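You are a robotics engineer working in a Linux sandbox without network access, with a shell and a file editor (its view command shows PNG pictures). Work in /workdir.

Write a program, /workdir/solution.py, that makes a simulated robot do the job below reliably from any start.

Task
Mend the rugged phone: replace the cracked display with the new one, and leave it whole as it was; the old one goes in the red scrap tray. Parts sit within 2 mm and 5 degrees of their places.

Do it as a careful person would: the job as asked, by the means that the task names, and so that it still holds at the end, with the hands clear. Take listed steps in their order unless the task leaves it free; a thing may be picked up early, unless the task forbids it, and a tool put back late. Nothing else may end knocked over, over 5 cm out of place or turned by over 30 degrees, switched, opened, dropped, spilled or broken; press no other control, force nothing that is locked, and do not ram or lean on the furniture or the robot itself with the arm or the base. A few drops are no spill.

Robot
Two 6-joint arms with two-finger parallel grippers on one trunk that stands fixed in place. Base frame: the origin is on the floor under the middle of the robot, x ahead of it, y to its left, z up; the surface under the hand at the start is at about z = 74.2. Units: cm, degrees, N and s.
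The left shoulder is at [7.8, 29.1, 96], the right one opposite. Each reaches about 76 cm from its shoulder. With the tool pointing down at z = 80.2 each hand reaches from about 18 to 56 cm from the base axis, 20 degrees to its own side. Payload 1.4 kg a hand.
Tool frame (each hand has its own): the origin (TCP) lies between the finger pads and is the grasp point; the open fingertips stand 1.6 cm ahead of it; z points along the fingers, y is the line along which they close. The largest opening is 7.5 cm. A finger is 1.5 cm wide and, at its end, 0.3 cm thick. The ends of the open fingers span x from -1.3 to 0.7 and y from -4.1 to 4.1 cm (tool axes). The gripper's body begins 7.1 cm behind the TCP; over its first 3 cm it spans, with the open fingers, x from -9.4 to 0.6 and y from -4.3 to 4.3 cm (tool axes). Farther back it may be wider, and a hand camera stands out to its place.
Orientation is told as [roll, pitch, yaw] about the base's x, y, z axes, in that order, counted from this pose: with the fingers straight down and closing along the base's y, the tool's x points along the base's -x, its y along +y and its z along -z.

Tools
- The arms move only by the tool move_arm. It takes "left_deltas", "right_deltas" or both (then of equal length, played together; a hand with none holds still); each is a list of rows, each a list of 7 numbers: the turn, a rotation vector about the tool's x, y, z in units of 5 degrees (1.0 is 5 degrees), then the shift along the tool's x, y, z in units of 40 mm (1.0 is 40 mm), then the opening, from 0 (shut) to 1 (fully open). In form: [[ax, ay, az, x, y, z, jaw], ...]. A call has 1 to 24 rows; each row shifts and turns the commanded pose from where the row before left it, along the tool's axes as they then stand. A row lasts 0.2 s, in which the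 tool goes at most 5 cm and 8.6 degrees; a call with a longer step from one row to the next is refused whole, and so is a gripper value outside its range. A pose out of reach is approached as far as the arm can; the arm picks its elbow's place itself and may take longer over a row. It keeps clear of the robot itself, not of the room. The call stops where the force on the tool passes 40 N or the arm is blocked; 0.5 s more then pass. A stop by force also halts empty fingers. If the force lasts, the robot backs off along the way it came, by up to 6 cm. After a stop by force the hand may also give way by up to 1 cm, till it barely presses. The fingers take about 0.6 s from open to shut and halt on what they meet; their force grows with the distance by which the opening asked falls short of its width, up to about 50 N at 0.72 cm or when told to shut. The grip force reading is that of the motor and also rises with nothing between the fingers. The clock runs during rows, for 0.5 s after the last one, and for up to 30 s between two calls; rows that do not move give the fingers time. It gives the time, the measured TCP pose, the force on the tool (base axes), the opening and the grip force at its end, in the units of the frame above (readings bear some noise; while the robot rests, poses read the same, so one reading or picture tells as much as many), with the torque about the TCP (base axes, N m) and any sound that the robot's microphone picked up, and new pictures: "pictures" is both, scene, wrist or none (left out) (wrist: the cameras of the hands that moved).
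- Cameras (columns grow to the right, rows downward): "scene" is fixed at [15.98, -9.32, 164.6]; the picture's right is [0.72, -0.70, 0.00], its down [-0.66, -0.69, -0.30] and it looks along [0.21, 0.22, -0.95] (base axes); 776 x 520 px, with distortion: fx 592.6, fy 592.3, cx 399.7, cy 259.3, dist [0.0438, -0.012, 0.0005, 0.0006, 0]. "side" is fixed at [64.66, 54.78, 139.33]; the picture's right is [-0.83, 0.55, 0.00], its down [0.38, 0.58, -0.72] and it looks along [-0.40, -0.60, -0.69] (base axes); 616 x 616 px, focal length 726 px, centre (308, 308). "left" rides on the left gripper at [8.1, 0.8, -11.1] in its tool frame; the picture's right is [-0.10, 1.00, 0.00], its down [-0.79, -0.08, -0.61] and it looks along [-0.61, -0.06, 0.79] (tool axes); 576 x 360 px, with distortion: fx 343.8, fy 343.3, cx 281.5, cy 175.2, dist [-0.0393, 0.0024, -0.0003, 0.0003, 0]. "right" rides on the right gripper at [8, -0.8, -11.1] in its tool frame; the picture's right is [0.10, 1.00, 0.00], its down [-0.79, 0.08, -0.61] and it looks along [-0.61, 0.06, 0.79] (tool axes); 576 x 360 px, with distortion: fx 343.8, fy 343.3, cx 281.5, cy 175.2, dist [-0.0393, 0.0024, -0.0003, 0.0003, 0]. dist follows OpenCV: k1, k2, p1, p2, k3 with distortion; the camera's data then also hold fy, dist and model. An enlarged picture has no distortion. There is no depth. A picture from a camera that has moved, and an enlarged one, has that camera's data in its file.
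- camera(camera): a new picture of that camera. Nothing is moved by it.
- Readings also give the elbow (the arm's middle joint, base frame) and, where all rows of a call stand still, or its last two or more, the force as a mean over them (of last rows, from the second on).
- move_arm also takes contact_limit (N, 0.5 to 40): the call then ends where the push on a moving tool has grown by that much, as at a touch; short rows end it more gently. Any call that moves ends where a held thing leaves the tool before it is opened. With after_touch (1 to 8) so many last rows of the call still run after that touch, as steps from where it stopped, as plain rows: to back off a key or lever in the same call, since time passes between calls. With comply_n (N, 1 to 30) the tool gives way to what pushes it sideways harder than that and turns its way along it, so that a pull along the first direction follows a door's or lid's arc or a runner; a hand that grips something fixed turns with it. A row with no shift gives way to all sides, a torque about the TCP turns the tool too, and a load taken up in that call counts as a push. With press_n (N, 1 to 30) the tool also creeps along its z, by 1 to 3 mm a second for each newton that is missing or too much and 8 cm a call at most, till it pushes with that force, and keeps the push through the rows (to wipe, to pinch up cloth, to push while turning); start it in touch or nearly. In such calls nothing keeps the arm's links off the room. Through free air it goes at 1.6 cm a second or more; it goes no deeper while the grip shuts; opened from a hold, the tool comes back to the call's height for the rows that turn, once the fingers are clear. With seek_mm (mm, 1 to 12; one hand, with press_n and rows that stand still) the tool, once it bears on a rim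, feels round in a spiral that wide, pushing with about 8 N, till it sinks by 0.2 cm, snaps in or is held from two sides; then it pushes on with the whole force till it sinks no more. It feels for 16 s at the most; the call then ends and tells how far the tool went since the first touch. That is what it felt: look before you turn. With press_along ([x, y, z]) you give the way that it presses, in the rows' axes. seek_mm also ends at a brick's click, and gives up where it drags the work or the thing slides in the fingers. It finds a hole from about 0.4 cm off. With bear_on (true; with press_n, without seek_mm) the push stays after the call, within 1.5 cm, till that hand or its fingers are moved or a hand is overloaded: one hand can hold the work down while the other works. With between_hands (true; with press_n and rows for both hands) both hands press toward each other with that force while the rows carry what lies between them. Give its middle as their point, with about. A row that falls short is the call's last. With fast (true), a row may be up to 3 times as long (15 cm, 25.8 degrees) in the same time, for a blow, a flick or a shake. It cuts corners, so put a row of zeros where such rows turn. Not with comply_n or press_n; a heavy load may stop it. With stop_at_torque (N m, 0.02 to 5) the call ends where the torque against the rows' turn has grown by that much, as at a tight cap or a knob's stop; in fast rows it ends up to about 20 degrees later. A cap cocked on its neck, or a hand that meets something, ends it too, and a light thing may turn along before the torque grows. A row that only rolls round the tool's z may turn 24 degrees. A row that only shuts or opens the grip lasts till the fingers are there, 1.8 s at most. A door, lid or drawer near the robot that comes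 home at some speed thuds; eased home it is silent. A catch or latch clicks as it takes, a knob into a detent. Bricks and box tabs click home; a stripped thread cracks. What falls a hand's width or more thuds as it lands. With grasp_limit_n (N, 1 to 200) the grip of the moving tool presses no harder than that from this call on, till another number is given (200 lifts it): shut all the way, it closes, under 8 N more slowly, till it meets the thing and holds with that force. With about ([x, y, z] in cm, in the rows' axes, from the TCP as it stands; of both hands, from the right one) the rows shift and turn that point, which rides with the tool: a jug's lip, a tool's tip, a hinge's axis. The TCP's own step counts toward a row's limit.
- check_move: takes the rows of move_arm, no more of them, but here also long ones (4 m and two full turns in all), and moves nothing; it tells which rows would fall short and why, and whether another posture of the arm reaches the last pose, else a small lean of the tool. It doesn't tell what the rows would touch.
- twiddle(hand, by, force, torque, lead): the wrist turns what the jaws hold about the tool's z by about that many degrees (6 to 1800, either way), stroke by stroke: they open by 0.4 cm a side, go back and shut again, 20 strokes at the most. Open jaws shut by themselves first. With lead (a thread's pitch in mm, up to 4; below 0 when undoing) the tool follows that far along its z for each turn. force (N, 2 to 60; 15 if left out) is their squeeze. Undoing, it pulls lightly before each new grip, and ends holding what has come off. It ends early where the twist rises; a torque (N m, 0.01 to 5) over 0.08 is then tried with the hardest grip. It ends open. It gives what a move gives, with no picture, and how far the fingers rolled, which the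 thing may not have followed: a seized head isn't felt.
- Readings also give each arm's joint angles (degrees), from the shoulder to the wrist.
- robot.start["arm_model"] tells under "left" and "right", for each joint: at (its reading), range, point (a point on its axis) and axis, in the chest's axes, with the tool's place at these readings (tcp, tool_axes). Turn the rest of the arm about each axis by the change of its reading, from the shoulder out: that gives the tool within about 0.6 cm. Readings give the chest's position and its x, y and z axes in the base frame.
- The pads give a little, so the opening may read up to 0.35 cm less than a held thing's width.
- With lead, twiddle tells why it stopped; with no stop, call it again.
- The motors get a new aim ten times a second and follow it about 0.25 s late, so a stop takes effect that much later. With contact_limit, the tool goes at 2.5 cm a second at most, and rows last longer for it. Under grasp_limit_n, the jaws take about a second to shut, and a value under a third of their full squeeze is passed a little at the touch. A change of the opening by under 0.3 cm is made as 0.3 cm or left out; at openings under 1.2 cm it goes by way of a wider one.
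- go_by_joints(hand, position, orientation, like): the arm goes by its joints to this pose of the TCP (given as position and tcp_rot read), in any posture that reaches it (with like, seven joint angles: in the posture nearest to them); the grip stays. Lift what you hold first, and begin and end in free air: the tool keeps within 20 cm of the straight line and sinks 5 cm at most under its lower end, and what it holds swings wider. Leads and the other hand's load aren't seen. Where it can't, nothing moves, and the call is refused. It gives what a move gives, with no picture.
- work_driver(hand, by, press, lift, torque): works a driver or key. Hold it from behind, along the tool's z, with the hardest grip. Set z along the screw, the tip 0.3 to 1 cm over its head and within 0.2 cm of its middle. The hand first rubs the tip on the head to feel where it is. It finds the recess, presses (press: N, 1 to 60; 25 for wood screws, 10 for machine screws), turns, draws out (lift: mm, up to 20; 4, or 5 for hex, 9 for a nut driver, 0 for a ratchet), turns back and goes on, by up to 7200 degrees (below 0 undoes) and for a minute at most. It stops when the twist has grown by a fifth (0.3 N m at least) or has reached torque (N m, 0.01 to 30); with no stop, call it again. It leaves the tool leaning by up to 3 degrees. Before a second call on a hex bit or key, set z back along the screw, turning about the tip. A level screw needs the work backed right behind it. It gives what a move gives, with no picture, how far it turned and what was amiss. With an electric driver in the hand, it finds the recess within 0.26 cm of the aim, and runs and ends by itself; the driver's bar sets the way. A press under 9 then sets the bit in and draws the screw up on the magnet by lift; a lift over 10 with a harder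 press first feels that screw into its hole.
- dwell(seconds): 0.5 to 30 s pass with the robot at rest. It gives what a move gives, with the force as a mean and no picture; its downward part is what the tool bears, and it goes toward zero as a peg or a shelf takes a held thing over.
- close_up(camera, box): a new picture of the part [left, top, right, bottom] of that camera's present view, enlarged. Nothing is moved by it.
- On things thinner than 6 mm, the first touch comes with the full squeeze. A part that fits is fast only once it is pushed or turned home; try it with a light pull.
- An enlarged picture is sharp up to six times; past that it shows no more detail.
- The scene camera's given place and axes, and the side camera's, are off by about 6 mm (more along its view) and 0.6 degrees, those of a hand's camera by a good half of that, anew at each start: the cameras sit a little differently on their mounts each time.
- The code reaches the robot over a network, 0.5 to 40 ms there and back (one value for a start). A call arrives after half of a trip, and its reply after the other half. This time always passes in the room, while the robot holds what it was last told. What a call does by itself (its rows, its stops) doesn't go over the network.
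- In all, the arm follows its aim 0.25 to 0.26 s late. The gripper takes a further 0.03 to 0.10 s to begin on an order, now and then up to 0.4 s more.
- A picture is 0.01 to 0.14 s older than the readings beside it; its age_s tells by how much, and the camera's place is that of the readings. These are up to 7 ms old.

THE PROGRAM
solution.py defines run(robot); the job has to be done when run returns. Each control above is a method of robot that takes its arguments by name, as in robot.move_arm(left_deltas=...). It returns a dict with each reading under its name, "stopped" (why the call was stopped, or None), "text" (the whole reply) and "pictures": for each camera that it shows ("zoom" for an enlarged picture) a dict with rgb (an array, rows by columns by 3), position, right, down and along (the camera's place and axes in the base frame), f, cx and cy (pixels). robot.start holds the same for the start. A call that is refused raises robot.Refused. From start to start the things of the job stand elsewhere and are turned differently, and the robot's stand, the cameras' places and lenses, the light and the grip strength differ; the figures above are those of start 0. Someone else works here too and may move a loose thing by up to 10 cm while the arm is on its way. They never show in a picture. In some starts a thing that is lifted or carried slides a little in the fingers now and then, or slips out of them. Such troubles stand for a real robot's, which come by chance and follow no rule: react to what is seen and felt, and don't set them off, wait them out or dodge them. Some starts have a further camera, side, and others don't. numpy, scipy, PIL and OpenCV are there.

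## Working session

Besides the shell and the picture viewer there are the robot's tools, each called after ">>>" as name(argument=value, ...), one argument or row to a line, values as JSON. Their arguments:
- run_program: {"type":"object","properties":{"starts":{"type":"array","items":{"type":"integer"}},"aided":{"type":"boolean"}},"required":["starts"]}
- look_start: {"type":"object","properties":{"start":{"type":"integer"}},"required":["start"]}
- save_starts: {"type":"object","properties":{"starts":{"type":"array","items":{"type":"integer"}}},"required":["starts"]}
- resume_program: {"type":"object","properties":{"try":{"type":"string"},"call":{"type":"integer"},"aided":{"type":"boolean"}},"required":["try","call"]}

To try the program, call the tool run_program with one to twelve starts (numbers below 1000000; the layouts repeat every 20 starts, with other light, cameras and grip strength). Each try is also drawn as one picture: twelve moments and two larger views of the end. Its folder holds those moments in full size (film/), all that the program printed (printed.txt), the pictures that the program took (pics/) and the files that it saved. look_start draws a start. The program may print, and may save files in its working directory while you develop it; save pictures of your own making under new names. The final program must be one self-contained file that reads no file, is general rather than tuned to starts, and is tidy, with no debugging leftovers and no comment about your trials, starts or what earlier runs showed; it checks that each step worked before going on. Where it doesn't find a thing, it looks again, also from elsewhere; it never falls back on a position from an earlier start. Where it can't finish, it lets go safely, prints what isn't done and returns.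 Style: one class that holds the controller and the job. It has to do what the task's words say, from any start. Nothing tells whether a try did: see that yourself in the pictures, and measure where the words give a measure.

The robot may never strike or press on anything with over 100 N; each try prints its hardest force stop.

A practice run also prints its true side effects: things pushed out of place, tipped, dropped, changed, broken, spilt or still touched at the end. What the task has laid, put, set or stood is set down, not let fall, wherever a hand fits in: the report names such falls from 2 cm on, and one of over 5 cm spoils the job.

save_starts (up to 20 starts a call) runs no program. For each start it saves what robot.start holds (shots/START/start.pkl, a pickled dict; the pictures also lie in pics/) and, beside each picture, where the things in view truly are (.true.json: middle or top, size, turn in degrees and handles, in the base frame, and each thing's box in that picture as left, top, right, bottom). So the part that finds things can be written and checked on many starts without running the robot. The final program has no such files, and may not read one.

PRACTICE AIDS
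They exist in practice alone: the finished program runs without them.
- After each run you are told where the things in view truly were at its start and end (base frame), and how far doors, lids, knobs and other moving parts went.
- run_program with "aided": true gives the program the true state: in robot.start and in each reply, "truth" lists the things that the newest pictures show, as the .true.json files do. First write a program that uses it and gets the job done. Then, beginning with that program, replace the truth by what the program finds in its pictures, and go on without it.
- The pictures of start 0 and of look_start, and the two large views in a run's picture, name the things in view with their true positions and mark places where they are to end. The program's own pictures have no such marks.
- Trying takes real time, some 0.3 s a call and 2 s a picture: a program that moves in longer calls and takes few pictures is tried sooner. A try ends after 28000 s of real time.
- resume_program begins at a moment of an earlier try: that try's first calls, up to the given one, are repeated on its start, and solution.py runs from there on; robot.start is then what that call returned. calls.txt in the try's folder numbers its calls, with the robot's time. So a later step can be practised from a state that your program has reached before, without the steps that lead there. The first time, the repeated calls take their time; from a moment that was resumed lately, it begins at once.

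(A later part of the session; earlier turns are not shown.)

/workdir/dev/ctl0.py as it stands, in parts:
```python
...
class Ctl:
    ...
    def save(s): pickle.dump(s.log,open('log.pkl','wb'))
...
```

View /workdir/runs/090_start308/film.png

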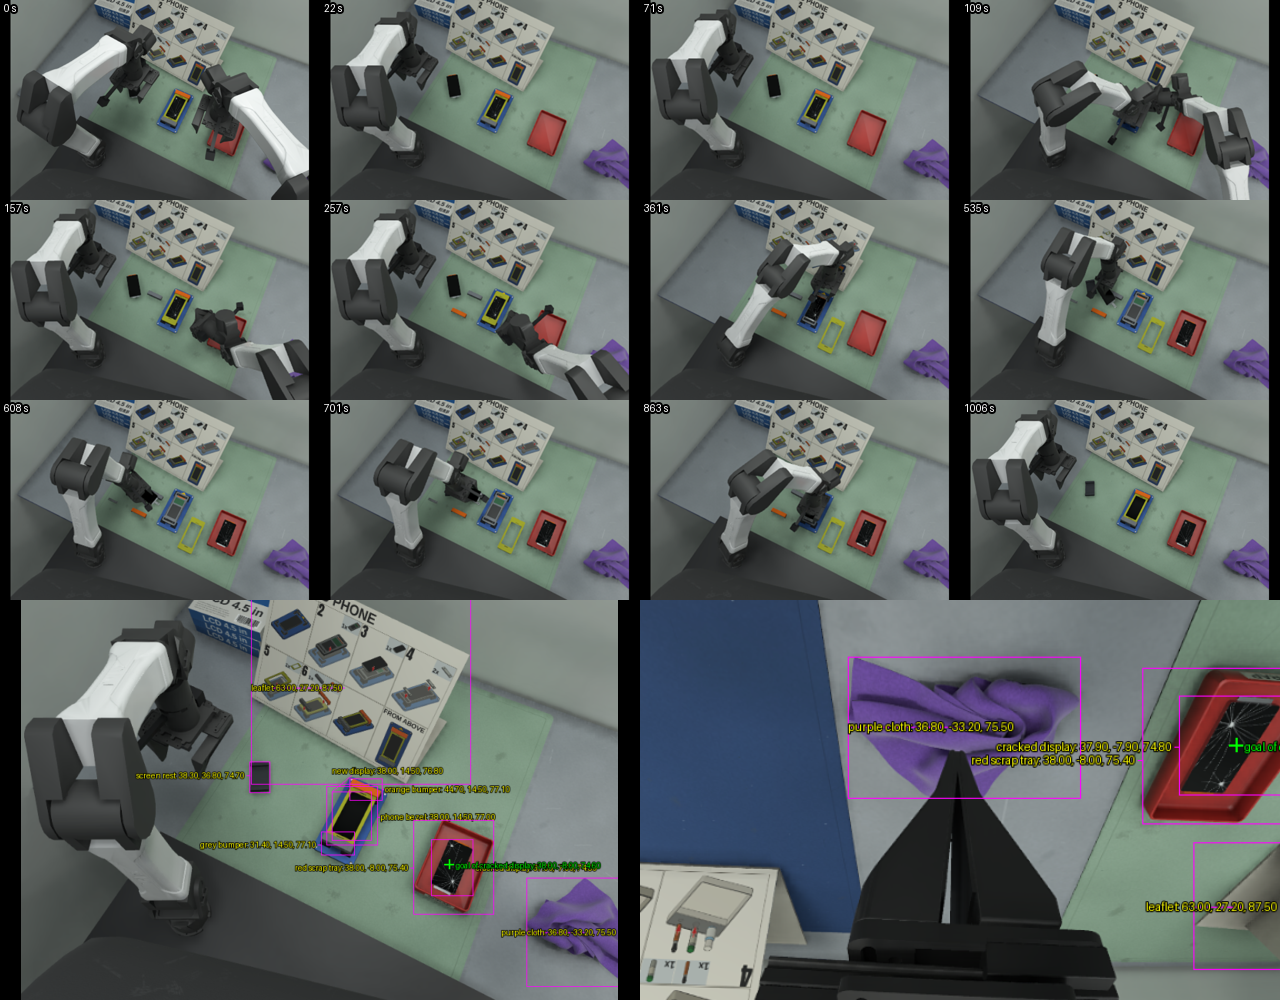

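>>> run_program(
  starts=[320,321,322,323,324,325,326,327,329,338],
  aided=false,
)

```text
start 320: the program ran to its end; ended at 646 s after 541 calls; force stops 0; side effects: none; picture: runs/091_start320/film.png
truly, at the start (base frame, cm): rugged phone body middle [38.0, 9.5, 76.3], turned -90.0 degrees; new display middle [38.9, 24.8, 75.5], turned -80.0 degrees; phone bezel middle [38.0, 9.5, 77.0], turned -90.0 degrees; orange bumper middle [44.6, 9.5, 77.1], turned -90.0 degrees; grey bumper middle [31.4, 9.5, 77.1], turned -90.0 degrees; cracked display middle [38.0, 9.5, 76.8], turned -90.0 degrees; scrap top [38.0, -13.0, 74.6], turned -90.0 degrees; screen rest middle [38.9, 24.8, 74.7], turned -83.0 degrees; red scrap tray middle [38.0, -13.0, 75.4], turned -90.0 degrees; leaflet middle [64.9, 5.1, 87.5], turned -99.0 degrees; purple cloth middle [36.8, -38.2, 75.5], its own corners [[40.0, -31.5, 74.2], [33.7, -36.9, 74.1], [31.2, -48.6, 74.1], [47.6, -37.1, 74.1]], 25% lying open
truly, at the end (base frame, cm): rugged phone body middle [38.0, 9.5, 76.3], turned -90.0 degrees; new display middle [38.1, 9.5, 76.8], turned -90.0 degrees; display bracket middle [44.0, 9.6, 76.9], turned -90.0 degrees; display bracket middle [32.0, 9.5, 76.9], turned -90.0 degrees; phone bezel middle [38.0, 9.5, 77.0], turned -90.0 degrees; orange bumper middle [44.7, 9.5, 77.1], turned -90.0 degrees; grey bumper middle [31.4, 9.5, 77.1], turned -90.0 degrees; cracked display middle [38.7, -13.1, 74.8], turned -89.0 degrees; scrap top [38.0, -13.0, 74.6], turned -90.0 degrees; purple cloth middle [36.8, -38.2, 75.5], its own corners [[40.0, -31.5, 74.2], [33.7, -36.9, 74.1], [31.2, -48.6, 74.1], [47.6, -37.1, 74.1]], 25% lying open; screen rest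 middle [38.9, 24.8, 74.7], turned -83.0 degrees; red scrap tray middle [38.0, -13.0, 75.4], turned -90.0 degrees
The phone is mended.

start 321: the program ran to its end; ended at 666 s after 605 calls; force stops 0; side effects: none; picture: runs/091_start321/film.png
truly, at the start (base frame, cm): rugged phone body middle [43.0, -0.5, 76.3], turned -90.0 degrees; new display middle [34.1, 13.3, 75.5], turned -62.0 degrees; phone bezel middle [43.0, -0.5, 77.0], turned -90.0 degrees; orange bumper middle [49.6, -0.5, 77.1], turned -90.0 degrees; grey bumper middle [36.4, -0.5, 77.1], turned -90.0 degrees; cracked display middle [43.0, -0.5, 76.8], turned -90.0 degrees; scrap top [43.0, -23.0, 74.6], turned -90.0 degrees; screen rest middle [34.1, 13.3, 74.7], turned -65.0 degrees; red scrap tray middle [43.0, -23.0, 75.4], turned -90.0 degrees; purple cloth middle [41.8, -48.2, 75.5], its own corners [[45.0, -41.5, 74.2], [38.7, -46.9, 74.1], [36.2, -58.6, 74.1], [52.6, -47.1, 74.1]], 25% lying open
truly, at the end (base frame, cm): rugged phone body middle [43.0, -0.5, 76.3], turned -90.0 degrees; new display middle [43.0, -0.5, 76.8], turned -90.0 degrees; display bracket middle [49.0, -0.5, 76.9], turned -89.0 degrees; phone bezel middle [43.0, -0.5, 77.0], turned -89.0 degrees; orange bumper middle [49.6, -0.5, 77.1], turned -89.0 degrees; grey bumper middle [36.3, -0.5, 77.1], turned -89.0 degrees; cracked display middle [43.2, -23.0, 74.8], turned -89.0 degrees; scrap top [43.0, -23.0, 74.6], turned -90.0 degrees; purple cloth middle [41.8, -48.2, 75.5], its own corners [[45.0, -41.5, 74.2], [38.7, -46.9, 74.1], [36.2, -58.6, 74.1], [52.6, -47.1, 74.1]], 25% lying open; red scrap tray middle [43.0, -23.0, 75.4], turned -90.0 degrees; screen rest middle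 [34.2, 13.3, 74.7], turned -65.0 degrees
The phone is mended.

start 322: the program ran to its end; ended at 628 s after 557 calls; force stops 0; side effects: none; picture: runs/091_start322/film.png
truly, at the start (base frame, cm): rugged phone body middle [43.0, -0.5, 76.3], turned -90.0 degrees; new display middle [41.8, 19.1, 75.5], turned -70.0 degrees; phone bezel middle [43.0, -0.5, 77.0], turned -90.0 degrees; orange bumper middle [49.6, -0.5, 77.1], turned -90.0 degrees; grey bumper middle [36.4, -0.5, 77.1], turned -90.0 degrees; cracked display middle [43.0, -0.5, 76.8], turned -90.0 degrees; scrap top [43.0, -23.0, 74.6], turned -90.0 degrees; screen rest middle [41.8, 19.1, 74.7], turned -73.0 degrees; red scrap tray middle [43.0, -23.0, 75.4], turned -90.0 degrees; purple cloth middle [41.8, -48.2, 75.5], its own corners [[45.0, -41.5, 74.2], [38.7, -46.9, 74.1], [36.2, -58.6, 74.1], [52.6, -47.1, 74.1]], 25% lying open
truly, at the end (base frame, cm): rugged phone body middle [43.0, -0.5, 76.3], turned -90.0 degrees; new display middle [43.0, -0.5, 76.8], turned -90.0 degrees; display bracket middle [49.0, -0.5, 76.9], turned -90.0 degrees; display bracket middle [37.0, -0.6, 76.9], turned -90.0 degrees; phone bezel middle [43.0, -0.5, 77.0], turned -90.0 degrees; orange bumper middle [49.6, -0.5, 77.1], turned -90.0 degrees; grey bumper middle [36.3, -0.5, 77.1], turned -89.0 degrees; cracked display middle [43.5, -23.1, 74.8], turned -90.0 degrees; scrap top [43.0, -23.0, 74.6], turned -90.0 degrees; purple cloth middle [41.8, -48.2, 75.5], its own corners [[45.0, -41.5, 74.2], [38.7, -46.9, 74.1], [36.2, -58.6, 74.1], [52.6, -47.1, 74.1]], 25% lying open; red scrap tray middle [43.0, -23.0, 75.4], turned -90.0 degrees; screen rest middle [41.8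, 19.1, 74.7], turned -73.0 degrees
The phone is mended.

start 323: the program ran to its end; ended at 619 s after 531 calls; force stops 0; side effects: none; picture: runs/091_start323/film.png
truly, at the start (base frame, cm): rugged phone body middle [38.0, 9.5, 76.3], turned -90.0 degrees; new display middle [29.5, 27.3, 75.5], turned -50.0 degrees; phone bezel middle [38.0, 9.5, 77.0], turned -90.0 degrees; orange bumper middle [44.6, 9.5, 77.1], turned -90.0 degrees; grey bumper middle [31.3, 9.5, 77.1], turned -90.0 degrees; cracked display middle [38.0, 9.5, 76.8], turned -90.0 degrees; scrap top [38.0, -13.0, 74.6], turned -90.0 degrees; red scrap tray middle [38.0, -13.0, 75.4], turned -90.0 degrees; screen rest middle [29.5, 27.3, 74.7], turned -53.0 degrees; purple cloth middle [36.8, -38.2, 75.5], its own corners [[40.0, -31.5, 74.2], [33.8, -36.9, 74.1], [31.2, -48.6, 74.1], [47.6, -37.1, 74.1]], 25% lying open; leaflet middle [60.0, 18.1, 87.5], turned -88.0 degrees
truly, at the end (base frame, cm): rugged phone body middle [38.0, 9.5, 76.3], turned -90.0 degrees; new display middle [38.0, 9.5, 76.8], turned -90.0 degrees; display bracket middle [44.0, 9.6, 76.9], turned -89.0 degrees; display bracket middle [32.0, 9.5, 76.9], turned -90.0 degrees; phone bezel middle [38.0, 9.5, 77.0], turned -90.0 degrees; orange bumper middle [44.7, 9.6, 77.1], turned -89.0 degrees; grey bumper middle [31.4, 9.5, 77.1], turned -90.0 degrees; cracked display middle [37.4, -13.0, 74.8], turned -88.0 degrees; scrap top [38.0, -13.0, 74.6], turned -90.0 degrees; purple cloth middle [36.8, -38.2, 75.5], its own corners [[40.0, -31.5, 74.2], [33.8, -36.9, 74.1], [31.2, -48.6, 74.1], [47.6, -37.1, 74.1]], 25% lying open; screen rest middle [29.5, 27.3, 74.7], turned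 -53.0 degrees; red scrap tray middle [38.0, -13.0, 75.4], turned -90.0 degrees; leaflet middle [60.0, 18.1, 87.5], turned -88.0 degrees
Trouble: stopped in row 3 (right hand): the held thing left the tool; the commanded pose is now the measured one.
The phone is mended.

start 324: the program ran to its end; ended at 705 s after 598 calls; force stops 0; side effects: none; picture: runs/091_start324/film.png
truly, at the start (base frame, cm): rugged phone body middle [38.0, 9.5, 76.3], turned -90.0 degrees; new display middle [48.0, 22.3, 75.5], turned -112.0 degrees; phone bezel middle [38.0, 9.5, 77.0], turned -90.0 degrees; orange bumper middle [44.6, 9.5, 77.1], turned -90.0 degrees; grey bumper middle [31.3, 9.5, 77.1], turned -90.0 degrees; cracked display middle [38.0, 9.5, 76.8], turned -90.0 degrees; scrap top [38.0, -13.0, 74.6], turned -90.0 degrees; red scrap tray middle [38.0, -13.0, 75.4], turned -90.0 degrees; screen rest middle [48.0, 22.3, 74.7], turned -115.0 degrees; purple cloth middle [36.8, -38.2, 75.5], its own corners [[40.0, -31.5, 74.2], [33.8, -36.9, 74.1], [31.2, -48.6, 74.1], [47.6, -37.1, 74.1]], 25% lying open; leaflet middle [67.4, 7.6, 87.5], turned -87.0 degrees
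truly, at the end (base frame, cm): rugged phone body middle [38.0, 9.5, 76.3], turned -90.0 degrees; new display middle [38.0, 9.5, 76.8], turned -90.0 degrees; display bracket middle [44.0, 9.6, 76.9], turned -90.0 degrees; phone bezel middle [38.0, 9.5, 77.0], turned -90.0 degrees; orange bumper middle [44.7, 9.5, 77.1], turned -90.0 degrees; grey bumper middle [31.4, 9.5, 77.1], turned -90.0 degrees; cracked display middle [37.9, -13.2, 74.8], turned -90.0 degrees; scrap top [38.0, -13.0, 74.6], turned -90.0 degrees; purple cloth middle [36.8, -38.2, 75.5], its own corners [[40.0, -31.5, 74.2], [33.8, -36.9, 74.1], [31.2, -48.6, 74.1], [47.6, -37.1, 74.1]], 25% lying open; red scrap tray middle [38.0, -13.0, 75.4], turned -90.0 degrees; screen rest middle [48.0, 22.3, 74.7], turned -115.0 degrees
The phone is mended.

start 325: the program ran to its end; ended at 625 s after 521 calls; force stops 0; side effects: none; picture: runs/091_start325/film.png
truly, at the start (base frame, cm): rugged phone body middle [38.0, 9.5, 76.3], turned -90.0 degrees; new display middle [41.6, 26.4, 75.5], turned -97.0 degrees; phone bezel middle [38.0, 9.5, 77.0], turned -90.0 degrees; orange bumper middle [44.6, 9.5, 77.1], turned -90.0 degrees; grey bumper middle [31.4, 9.5, 77.1], turned -90.0 degrees; cracked display middle [38.0, 9.5, 76.8], turned -90.0 degrees; scrap top [38.0, -13.0, 74.6], turned -90.0 degrees; red scrap tray middle [38.0, -13.0, 75.4], turned -90.0 degrees; screen rest middle [41.6, 26.4, 74.7], turned -100.0 degrees; leaflet middle [61.2, 7.4, 87.5], turned -85.0 degrees; purple cloth middle [36.8, -38.2, 75.5], its own corners [[40.0, -31.5, 74.2], [33.7, -36.9, 74.1], [31.2, -48.6, 74.1], [47.6, -37.1, 74.1]], 25% lying open
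truly, at the end (base frame, cm): rugged phone body middle [38.0, 9.5, 76.3], turned -90.0 degrees; new display middle [38.0, 9.5, 76.8], turned -90.0 degrees; display bracket middle [44.0, 9.5, 76.9], turned -90.0 degrees; phone bezel middle [38.0, 9.5, 77.0], turned -91.0 degrees; orange bumper middle [44.7, 9.5, 77.1], turned -91.0 degrees; grey bumper middle [31.4, 9.5, 77.1], turned -91.0 degrees; cracked display middle [37.9, -13.2, 74.8], turned -90.0 degrees; scrap top [38.0, -13.0, 74.6], turned -90.0 degrees; purple cloth middle [36.8, -38.2, 75.5], its own corners [[40.0, -31.5, 74.2], [33.7, -36.9, 74.1], [31.2, -48.6, 74.1], [47.6, -37.1, 74.1]], 25% lying open; screen rest middle [41.6, 26.4, 74.7], turned -100.0 degrees; red scrap tray middle [38.0, -13.0, 75.4], turned -90.0 degrees
The phone is mended.

start 326: the program ran to its end; ended at 616 s after 529 calls; force stops 0; side effects: none; picture: runs/091_start326/film.png
truly, at the start (base frame, cm): rugged phone body middle [38.0, 9.5, 76.3], turned -90.0 degrees; new display middle [26.9, 19.8, 75.5], turned -70.0 degrees; phone bezel middle [38.0, 9.5, 77.0], turned -90.0 degrees; orange bumper middle [44.6, 9.5, 77.1], turned -90.0 degrees; grey bumper middle [31.4, 9.5, 77.1], turned -90.0 degrees; cracked display middle [38.0, 9.5, 76.8], turned -90.0 degrees; scrap top [38.0, -13.0, 74.6], turned -90.0 degrees; screen rest middle [26.9, 19.8, 74.7], turned -73.0 degrees; red scrap tray middle [38.0, -13.0, 75.4], turned -90.0 degrees; leaflet middle [63.8, 4.9, 87.5], turned -89.0 degrees; purple cloth middle [36.8, -38.2, 75.5], its own corners [[40.0, -31.5, 74.2], [33.7, -36.9, 74.1], [31.2, -48.6, 74.1], [47.6, -37.1, 74.1]], 25% lying open
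truly, at the end (base frame, cm): rugged phone body middle [38.0, 9.5, 76.3], turned -90.0 degrees; new display middle [38.0, 9.5, 76.8], turned -90.0 degrees; display bracket middle [44.0, 9.6, 76.9], turned -90.0 degrees; phone bezel middle [38.0, 9.5, 77.0], turned -90.0 degrees; orange bumper middle [44.7, 9.5, 77.1], turned -90.0 degrees; grey bumper middle [31.4, 9.5, 77.1], turned -90.0 degrees; cracked display middle [38.0, -13.3, 74.8], turned -90.0 degrees; scrap top [38.0, -13.0, 74.6], turned -90.0 degrees; purple cloth middle [36.8, -38.2, 75.5], its own corners [[40.0, -31.5, 74.2], [33.7, -36.9, 74.1], [31.2, -48.6, 74.1], [47.6, -37.1, 74.1]], 25% lying open; screen rest middle [26.9, 19.8, 74.7], turned -73.0 degrees; red scrap tray middle [38.0, -13.0, 75.4], turned -90.0 degrees
The phone is mended.

start 327: the program ran to its end; ended at 686 s after 598 calls; force stops 0; side effects: none; picture: runs/091_start327/film.png
truly, at the start (base frame, cm): rugged phone body middle [48.0, 4.5, 76.3], turned -90.0 degrees; new display middle [45.5, 20.0, 75.5], turned -59.0 degrees; phone bezel middle [48.0, 4.5, 77.0], turned -90.0 degrees; orange bumper middle [54.6, 4.5, 77.1], turned -90.0 degrees; grey bumper middle [41.4, 4.5, 77.1], turned -90.0 degrees; cracked display middle [48.0, 4.5, 76.8], turned -90.0 degrees; scrap top [48.0, -18.0, 74.6], turned -90.0 degrees; screen rest middle [45.5, 20.0, 74.7], turned -62.0 degrees; red scrap tray middle [48.0, -18.0, 75.4], turned -90.0 degrees
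truly, at the end (base frame, cm): rugged phone body middle [48.0, 4.5, 76.3], turned -90.0 degrees; new display middle [48.0, 4.5, 76.8], turned -90.0 degrees; display bracket middle [54.0, 4.5, 76.9], turned -90.0 degrees; phone bezel middle [48.0, 4.5, 77.0], turned -90.0 degrees; orange bumper middle [54.7, 4.5, 77.1], turned -89.0 degrees; grey bumper middle [41.4, 4.5, 77.1], turned -90.0 degrees; cracked display middle [48.2, -18.0, 74.8], turned -90.0 degrees; scrap top [48.0, -18.0, 74.6], turned -90.0 degrees; purple cloth middle [46.8, -43.2, 75.5], its own corners [[50.0, -36.5, 74.2], [43.7, -41.9, 74.1], [41.2, -53.6, 74.1], [57.6, -42.1, 74.1]], 25% lying open; red scrap tray middle [48.0, -18.0, 75.4], turned -90.0 degrees; screen rest middle [45.5, 20.0, 74.7], turned -62.0 degrees
The phone is mended.

start 329: the program ran to its end; ended at 1230 s after 1198 calls; force stops 0; side effects: none; picture: runs/091_start329/film.png
truly, at the start (base frame, cm): rugged phone body middle [38.0, 14.5, 76.3], turned -90.0 degrees; new display middle [35.7, 26.8, 75.5], turned -117.0 degrees; phone bezel middle [38.0, 14.5, 77.0], turned -90.0 degrees; orange bumper middle [44.6, 14.5, 77.1], turned -90.0 degrees; grey bumper middle [31.3, 14.5, 77.1], turned -90.0 degrees; cracked display middle [38.0, 14.5, 76.8], turned -90.0 degrees; scrap top [38.0, -8.0, 74.6], turned -90.0 degrees; screen rest middle [35.7, 26.8, 74.7], turned -120.0 degrees; red scrap tray middle [38.0, -8.0, 75.4], turned -90.0 degrees; leaflet middle [59.9, 18.3, 87.5], turned -87.0 degrees; purple cloth middle [36.8, -33.2, 75.5], its own corners [[40.0, -26.5, 74.2], [33.8, -31.9, 74.1], [31.2, -43.6, 74.1], [47.6, -32.1, 74.1]], 25% lying open
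truly, at the end (base frame, cm): rugged phone body middle [38.0, 14.5, 76.3], turned -90.0 degrees; new display middle [37.9, 14.5, 76.8], turned -90.0 degrees; display bracket middle [44.0, 14.6, 76.9], turned -90.0 degrees; phone bezel middle [38.0, 14.5, 77.0], turned -90.0 degrees; orange bumper middle [44.6, 14.5, 77.1], turned -91.0 degrees; grey bumper middle [31.3, 14.6, 77.1], turned -91.0 degrees; cracked display middle [38.3, -7.8, 74.8], turned -90.0 degrees; scrap top [38.0, -8.0, 74.6], turned -90.0 degrees; purple cloth middle [36.8, -33.2, 75.5], its own corners [[40.0, -26.5, 74.2], [33.8, -31.9, 74.1], [31.2, -43.6, 74.1], [47.6, -32.1, 74.1]], 25% lying open; screen rest middle [35.7, 26.8, 74.7], turned -120.0 degrees; red scrap tray middle [38.0, -8.0, 75.4], turned -90.0 degrees; leaflet middle [59.9, 18.3, 87.5], turned -87.0 degrees
Trouble: the new display does not go into its seat.
Trouble: stopped in row 2 (left hand): the held thing left the tool; the commanded pose is now the measured one.
Trouble: the fingers did not get hold of the far bracket.
Trouble: the far bracket was not where it had been.
Trouble: the fingers did not get hold of the far bracket.
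Trouble: a pose was out of reach of the left arm.
Trouble: stopped in row 4 (left hand): the held thing left the tool; the commanded pose is now the measured one.
Trouble: the far bracket slipped out of the fingers.
Trouble: stopped in row 11 (left hand): the held thing left the tool; the commanded pose is now the measured one.
The phone is mended.

start 338: the program ran to its end; ended at 642 s after 578 calls; force stops 0; side effects: none; picture: runs/091_start338/film.png
truly, at the start (base frame, cm): rugged phone body middle [38.0, 4.5, 76.3], turned -90.0 degrees; new display middle [27.8, 15.9, 75.5], turned -53.0 degrees; phone bezel middle [38.0, 4.5, 77.0], turned -90.0 degrees; orange bumper middle [44.6, 4.5, 77.1], turned -90.0 degrees; grey bumper middle [31.4, 4.5, 77.1], turned -90.0 degrees; cracked display middle [38.0, 4.5, 76.8], turned -90.0 degrees; scrap top [38.0, -18.0, 74.6], turned -90.0 degrees; red scrap tray middle [38.0, -18.0, 75.4], turned -90.0 degrees; screen rest middle [27.8, 15.9, 74.7], turned -56.0 degrees; leaflet middle [59.9, 3.2, 87.5], turned -88.0 degrees; purple cloth middle [36.8, -43.2, 75.5], its own corners [[40.0, -36.5, 74.2], [33.7, -41.9, 74.1], [31.2, -53.6, 74.1], [47.6, -42.1, 74.1]], 25% lying open
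truly, at the end (base frame, cm): rugged phone body middle [38.0, 4.5, 76.3], turned -90.0 degrees; new display middle [38.0, 4.5, 76.8], turned -90.0 degrees; display bracket middle [44.0, 4.5, 76.9], turned -90.0 degrees; phone bezel middle [38.0, 4.5, 77.0], turned -90.0 degrees; orange bumper middle [44.6, 4.5, 77.1], turned -89.0 degrees; grey bumper middle [31.3, 4.5, 77.1], turned -90.0 degrees; cracked display middle [38.2, -18.1, 74.8], turned -90.0 degrees; scrap top [38.0, -18.0, 74.6], turned -90.0 degrees; purple cloth middle [36.8, -43.2, 75.5], its own corners [[40.0, -36.5, 74.2], [33.7, -41.9, 74.1], [31.2, -53.6, 74.1], [47.6, -42.1, 74.1]], 25% lying open; red scrap tray middle [38.0, -18.0, 75.4], turned -90.0 degrees; screen rest middle [27.8, 15.9, 74.7], turned -56.0 degrees
The phone is mended.
```

View /workdir/runs/091_start329/film.png

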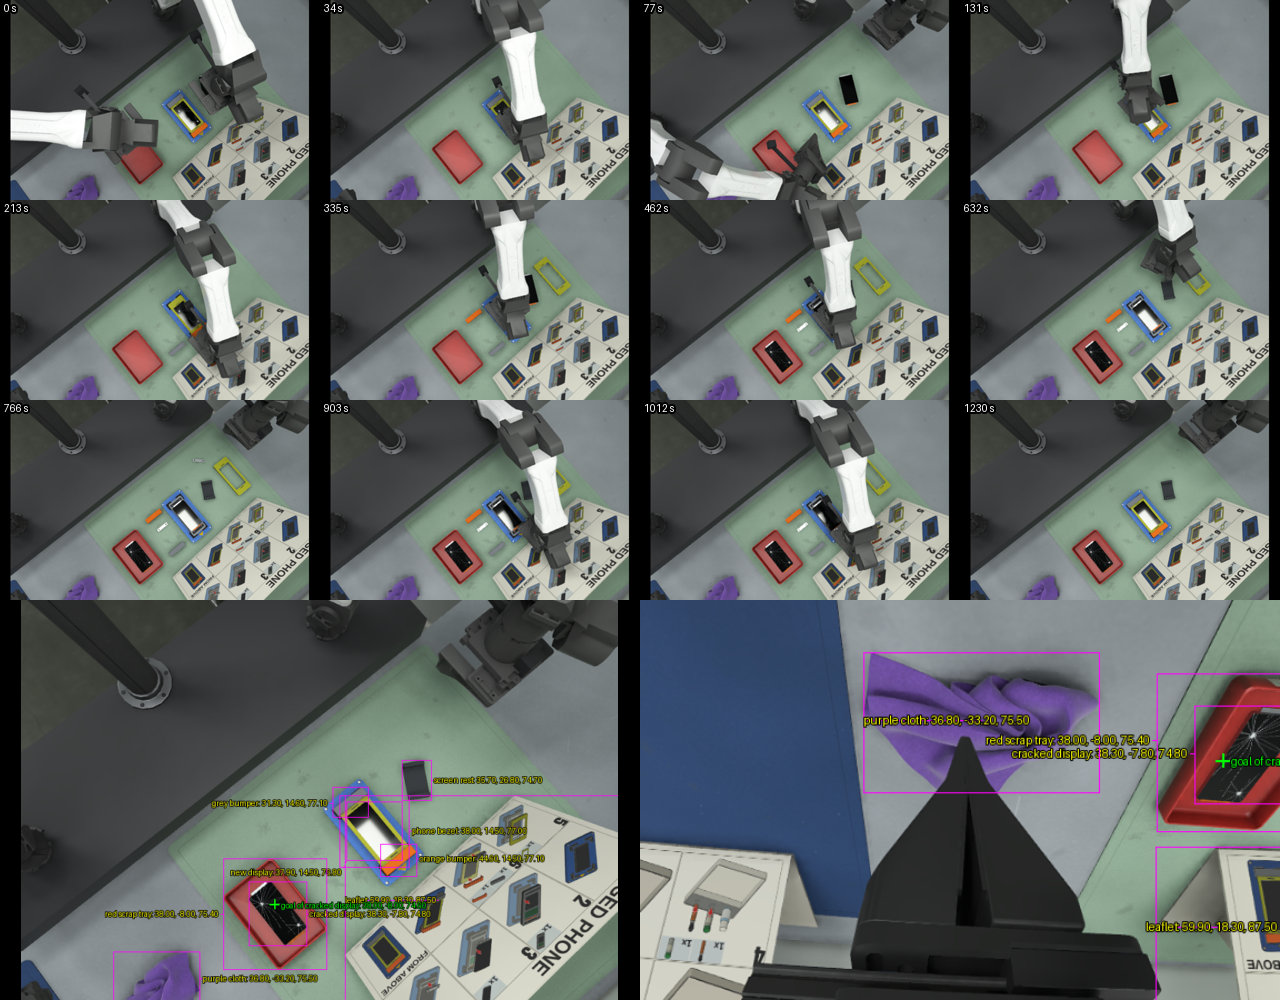

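```bash
cd /workdir; cat runs/091_start329/printed.txt | head -40; echo; cat runs/091_start323/printed.txt | head; ls runs/091_start329; ls runs/091_start329/film; ls runs/091_start329/pics | grep png | tail -60; grep -n "left the tool" runs/091_start329/calls.txt runs/091_start323/calls.txt | cut -c1-220
```

```text
Trouble: the new display does not go into its seat.
Trouble: stopped in row 2 (left hand): the held thing left the tool; the commanded pose is now the measured one.
Trouble: the fingers did not get hold of the far bracket.
Trouble: the far bracket was not where it had been.
Trouble: the fingers did not get hold of the far bracket.
Trouble: a pose was out of reach of the left arm.
Trouble: stopped in row 4 (left hand): the held thing left the tool; the commanded pose is now the measured one.
Trouble: the far bracket slipped out of the fingers.
Trouble: stopped in row 11 (left hand): the held thing left the tool; the commanded pose is now the measured one.
The phone is mended.

Trouble: stopped in row 3 (right hand): the held thing left the tool; the commanded pose is now the measured one.
The phone is mended.
calls.txt
film
film.png
pics
printed.txt
solution.py
00_0s.png
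01_34s.png
02_77s.png
03_131s.png
04_213s.png
05_335s.png
06_462s.png
07_632s.png
08_766s.png
09_903s.png
10_1012s.png
11_1230s.png
561_zoom.png
579_zoom.png
598_zoom.png
600_zoom.png
607_zoom.png
614_zoom.png
620_scene.png
621_zoom.png
625_zoom.png
630_zoom.png
632_zoom.png
641_zoom.png
657_zoom.png
676_zoom.png
694_zoom.png
712_zoom.png
743_scene.png
744_zoom.png
749_zoom.png
754_zoom.png
756_zoom.png
766_scene.png
767_zoom.png
772_zoom.png
777_zoom.png
779_zoom.png
786_zoom.png
798_scene.png
799_zoom.png
804_zoom.png
809_zoom.png
811_zoom.png
816_zoom.png
826_left.png
835_scene.png
836_zoom.png
841_zoom.png
846_zoom.png
848_zoom.png
859_zoom.png
866_left.png
873_zoom.png
878_zoom.png
880_zoom.png
884_zoom.png
888_zoom.png
898_scene.png
899_zoom.png
900_zoom.png
906_zoom.png
913_zoom.png
915_zoom.png
925_zoom.png
941_zoom.png
958_left.png
965_zoom.png
969_zoom.png
971_zoom.png
980_zoom.png
991_zoom.png
```

```bash
cd /workdir; python3 - <<'E'
import glob,os,re
from PIL import Image, ImageDraw
fs=[f for f in glob.glob('runs/091_start329/pics/*_zoom.png')]
fs.sort(key=lambda f:int(os.path.basename(f).split('_')[0]))
fs=[f for f in fs if 940<=int(os.path.basename(f).split('_')[0])<=1100]
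print([os.path.basename(f) for f in fs])
W,H=380,260
cols=4
rows=(len(fs)+cols-1)//cols
im=Image.new('RGB',(cols*W,rows*H))
d=ImageDraw.Draw(im)
for i,f in enumerate(fs):
    a=Image.open(f).convert('RGB'); a.thumbnail((W,H))
    im.paste(a,((i%cols)*W,(i//cols)*H)); d.text(((i%cols)*W+4,(i//cols)*H+4),os.path.basename(f),fill=(255,0,255))
im.save('/tmp/sheet329.png')
E
grep -n -i "stopped\|left the" runs/091_start329/calls.txt | head -5 | cut -c1-200; sed -n 1,3p runs/091_start329/calls.txt | cut -c1-200; grep -n "left the tool\|def step\|def attempt\|Trouble" solution.py
```

```text
['941_zoom.png', '965_zoom.png', '969_zoom.png', '971_zoom.png', '980_zoom.png', '991_zoom.png', '1003_zoom.png', '1006_zoom.png', '1011_zoom.png', '1013_zoom.png', '1018_zoom.png', '1022_zoom.png', '1024_zoom.png', '1028_zoom.png', '1029_zoom.png', '1035_zoom.png', '1037_zoom.png', '1046_zoom.png', '1050_zoom.png', '1053_zoom.png', '1056_zoom.png', '1058_zoom.png', '1065_zoom.png', '1068_zoom.png', '1070_zoom.png', '1072_zoom.png', '1077_zoom.png', '1078_zoom.png', '1084_zoom.png', '1086_zoom.png', '1092_zoom.png', '1097_zoom.png', '1100_zoom.png']
1 2.2 s move_arm
2 2.9 s go_by_joints
3 5.9 s move_arm
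58:def stepped(T, v):
1938:                print(f'Trouble: {trouble}.')
1952:    def steps(self):
```

View /tmp/sheet329.png

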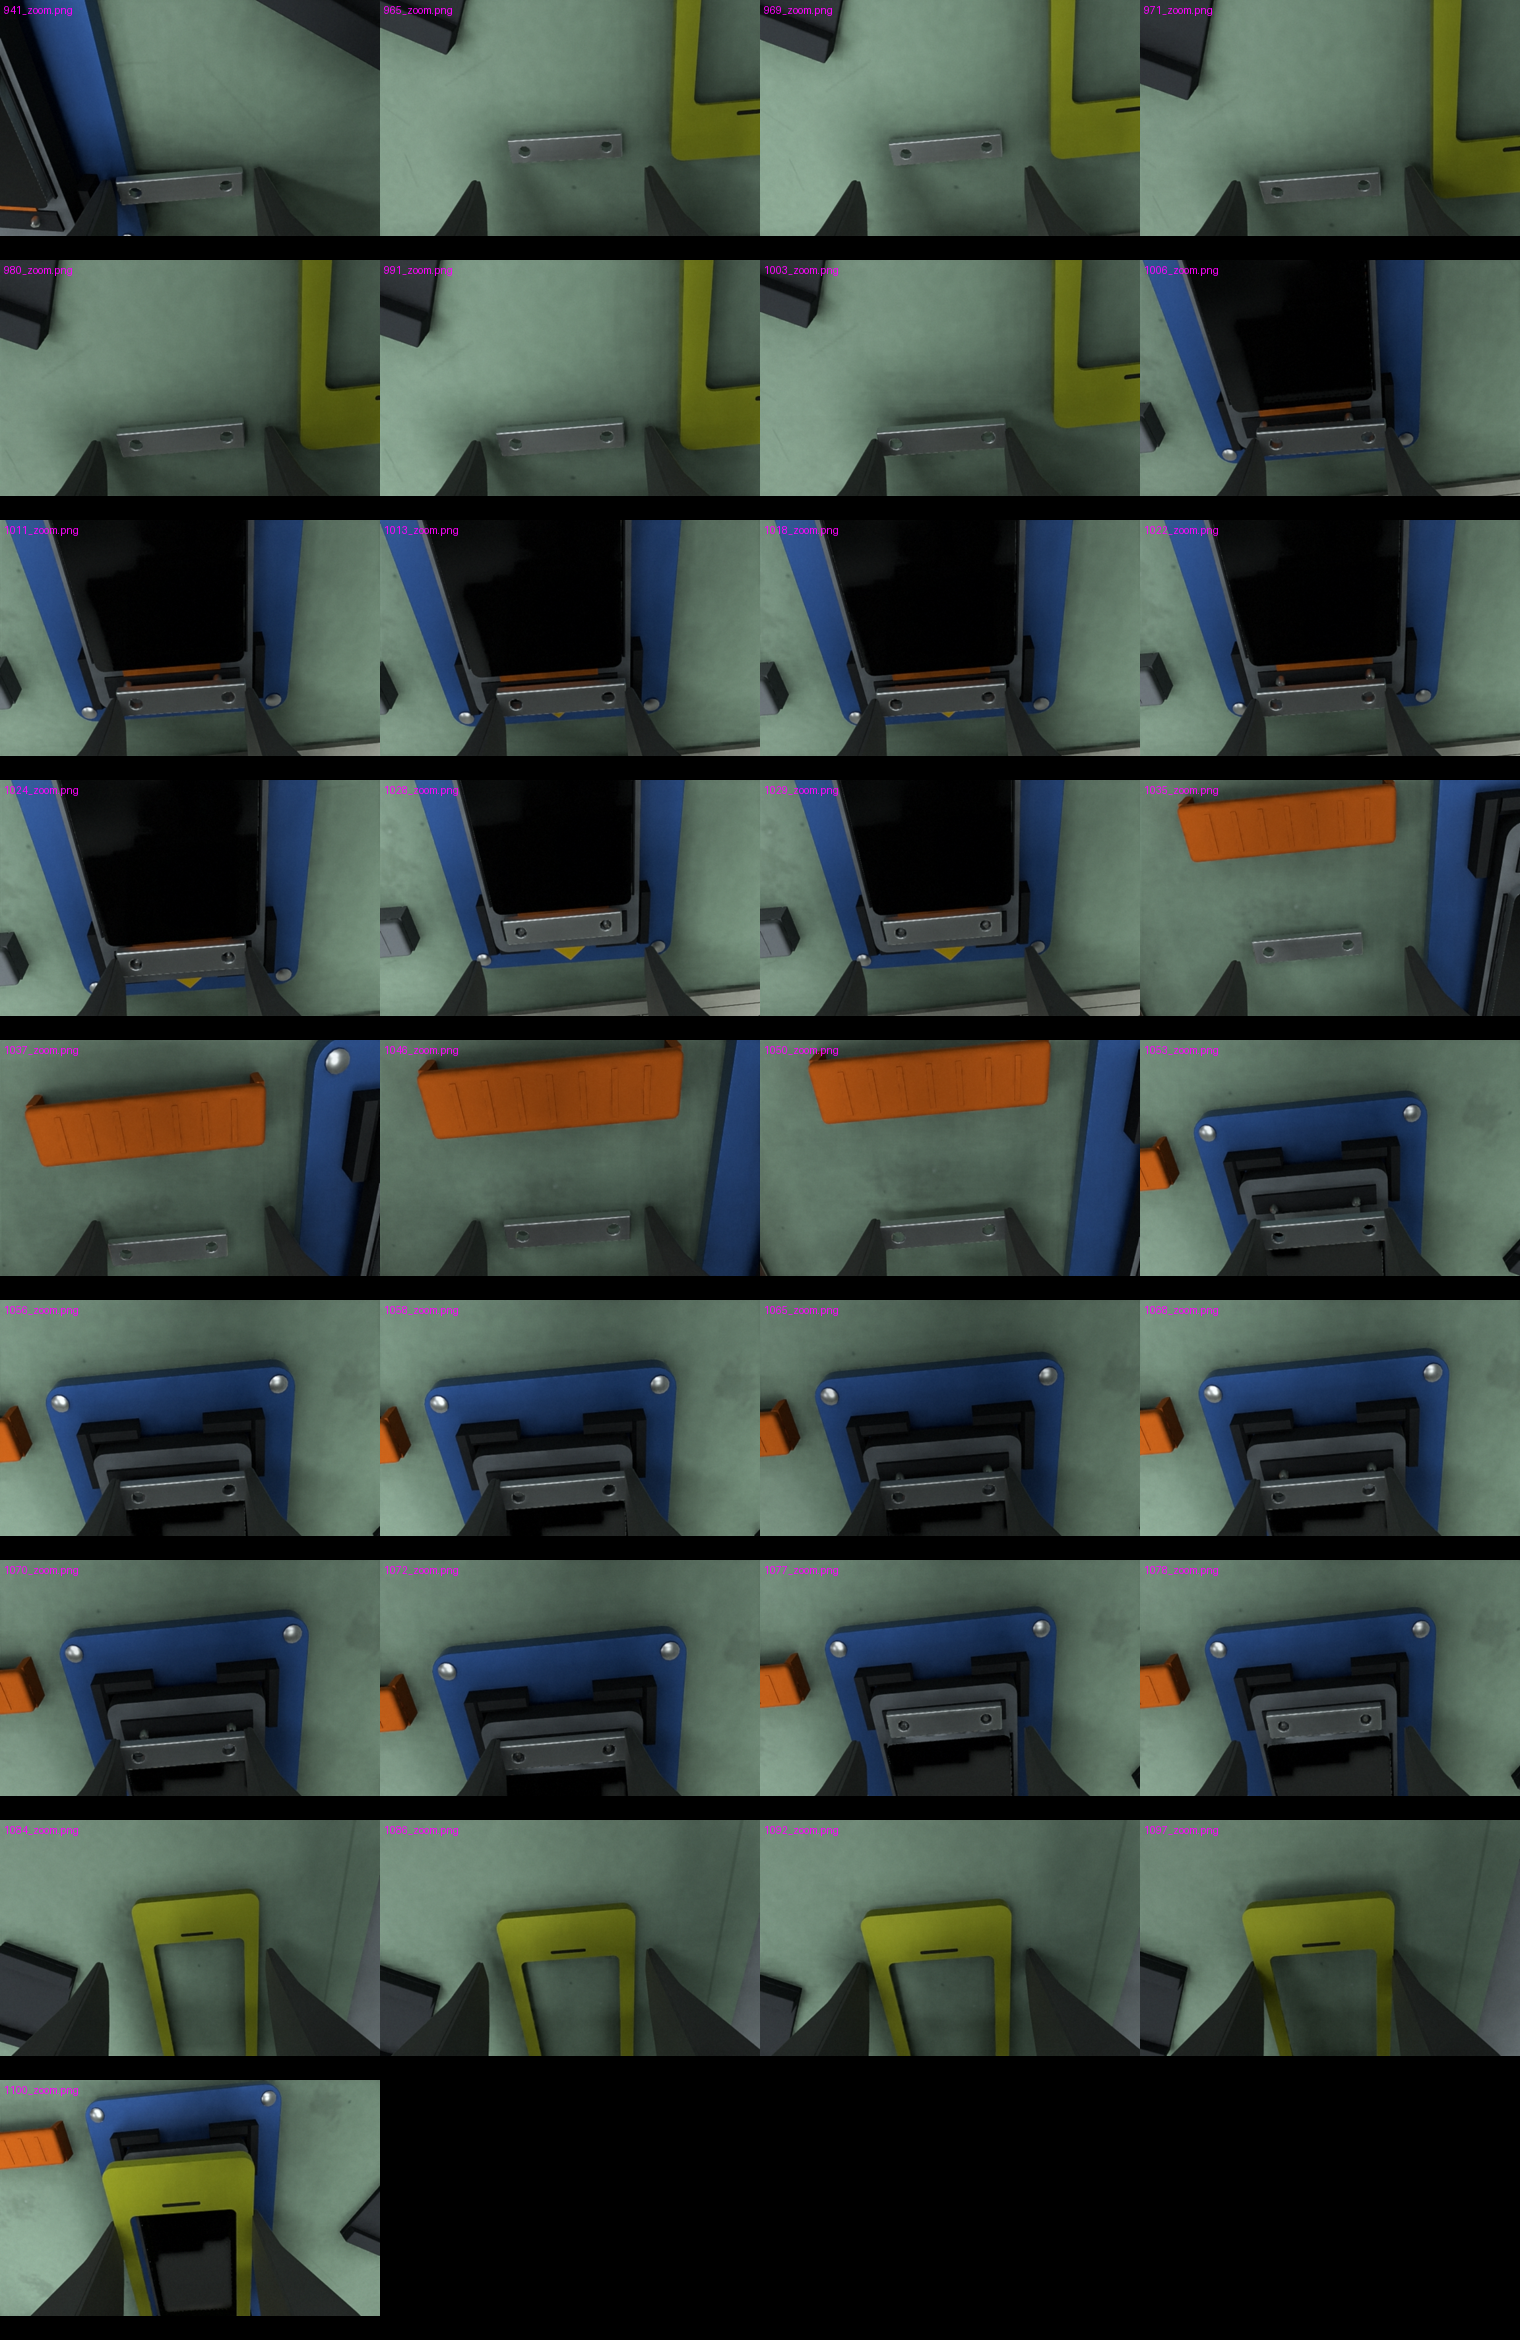

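```bash
cd /workdir; cmp solution.py runs/091_start329/solution.py && cmp solution.py runs/090_start308/solution.py && echo "same file as tested"; for d in runs/090_* runs/091_*; do echo "$d slips=$(grep -c 'left the tool\|slipped' $d/printed.txt) missed=$(grep -c 'did not get hold' $d/printed.txt) moved=$(grep -c 'not where' $d/printed.txt) $(tail -1 $d/printed.txt)"; done; cat runs/090_*/printed.txt runs/091_*/printed.txt | sed 's/row [0-9]*/row N/' | sort | uniq -c | sort -rn
```

```text
same file as tested
runs/090_start308 slips=1 missed=2 moved=0 The phone is mended.
runs/090_start309 slips=0 missed=0 moved=1 The phone is mended.
runs/090_start310 slips=2 missed=0 moved=1 The phone is mended.
runs/090_start311 slips=0 missed=0 moved=1 The phone is mended.
runs/090_start312 slips=1 missed=0 moved=0 The phone is mended.
runs/090_start313 slips=0 missed=0 moved=0 The phone is mended.
runs/090_start314 slips=1 missed=0 moved=0 The phone is mended.
runs/090_start315 slips=0 missed=0 moved=0 The phone is mended.
runs/090_start316 slips=0 missed=0 moved=0 The phone is mended.
runs/090_start317 slips=2 missed=0 moved=0 The phone is mended.
runs/090_start318 slips=2 missed=0 moved=0 The phone is mended.
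runs/090_start319 slips=0 missed=1 moved=1 The phone is mended.
runs/091_start320 slips=0 missed=0 moved=0 The phone is mended.
runs/091_start321 slips=0 missed=0 moved=0 The phone is mended.
runs/091_start322 slips=0 missed=0 moved=0 The phone is mended.
runs/091_start323 slips=1 missed=0 moved=0 The phone is mended.
runs/091_start324 slips=0 missed=0 moved=0 The phone is mended.
runs/091_start325 slips=0 missed=0 moved=0 The phone is mended.
runs/091_start326 slips=0 missed=0 moved=0 The phone is mended.
runs/091_start327 slips=0 missed=0 moved=0 The phone is mended.
runs/091_start329 slips=4 missed=2 moved=1 The phone is mended.
runs/091_start338 slips=0 missed=0 moved=0 The phone is mended.
     22 The phone is mended.
      8 Trouble: stopped in row N (left hand): the held thing left the tool; the commanded pose is now the measured one.
      5 Trouble: stopped in row N (right hand): the held thing left the tool; the commanded pose is now the measured one.
      3 Trouble: the fingers did not get hold of the far bracket.
      2 Trouble: the fingers did not get hold of the new display.
      2 Trouble: the far bracket was not where it had been.
      2 Trouble: the bezel was not where it had been.
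      1 Trouble: the new display does not go into its seat.
      1 Trouble: the near bracket was not where it had been.
      1 Trouble: the far bracket slipped out of the fingers.
      1 Trouble: the far bracket is nowhere to be seen.
      1 Trouble: a pose was out of reach of the left arm.
```

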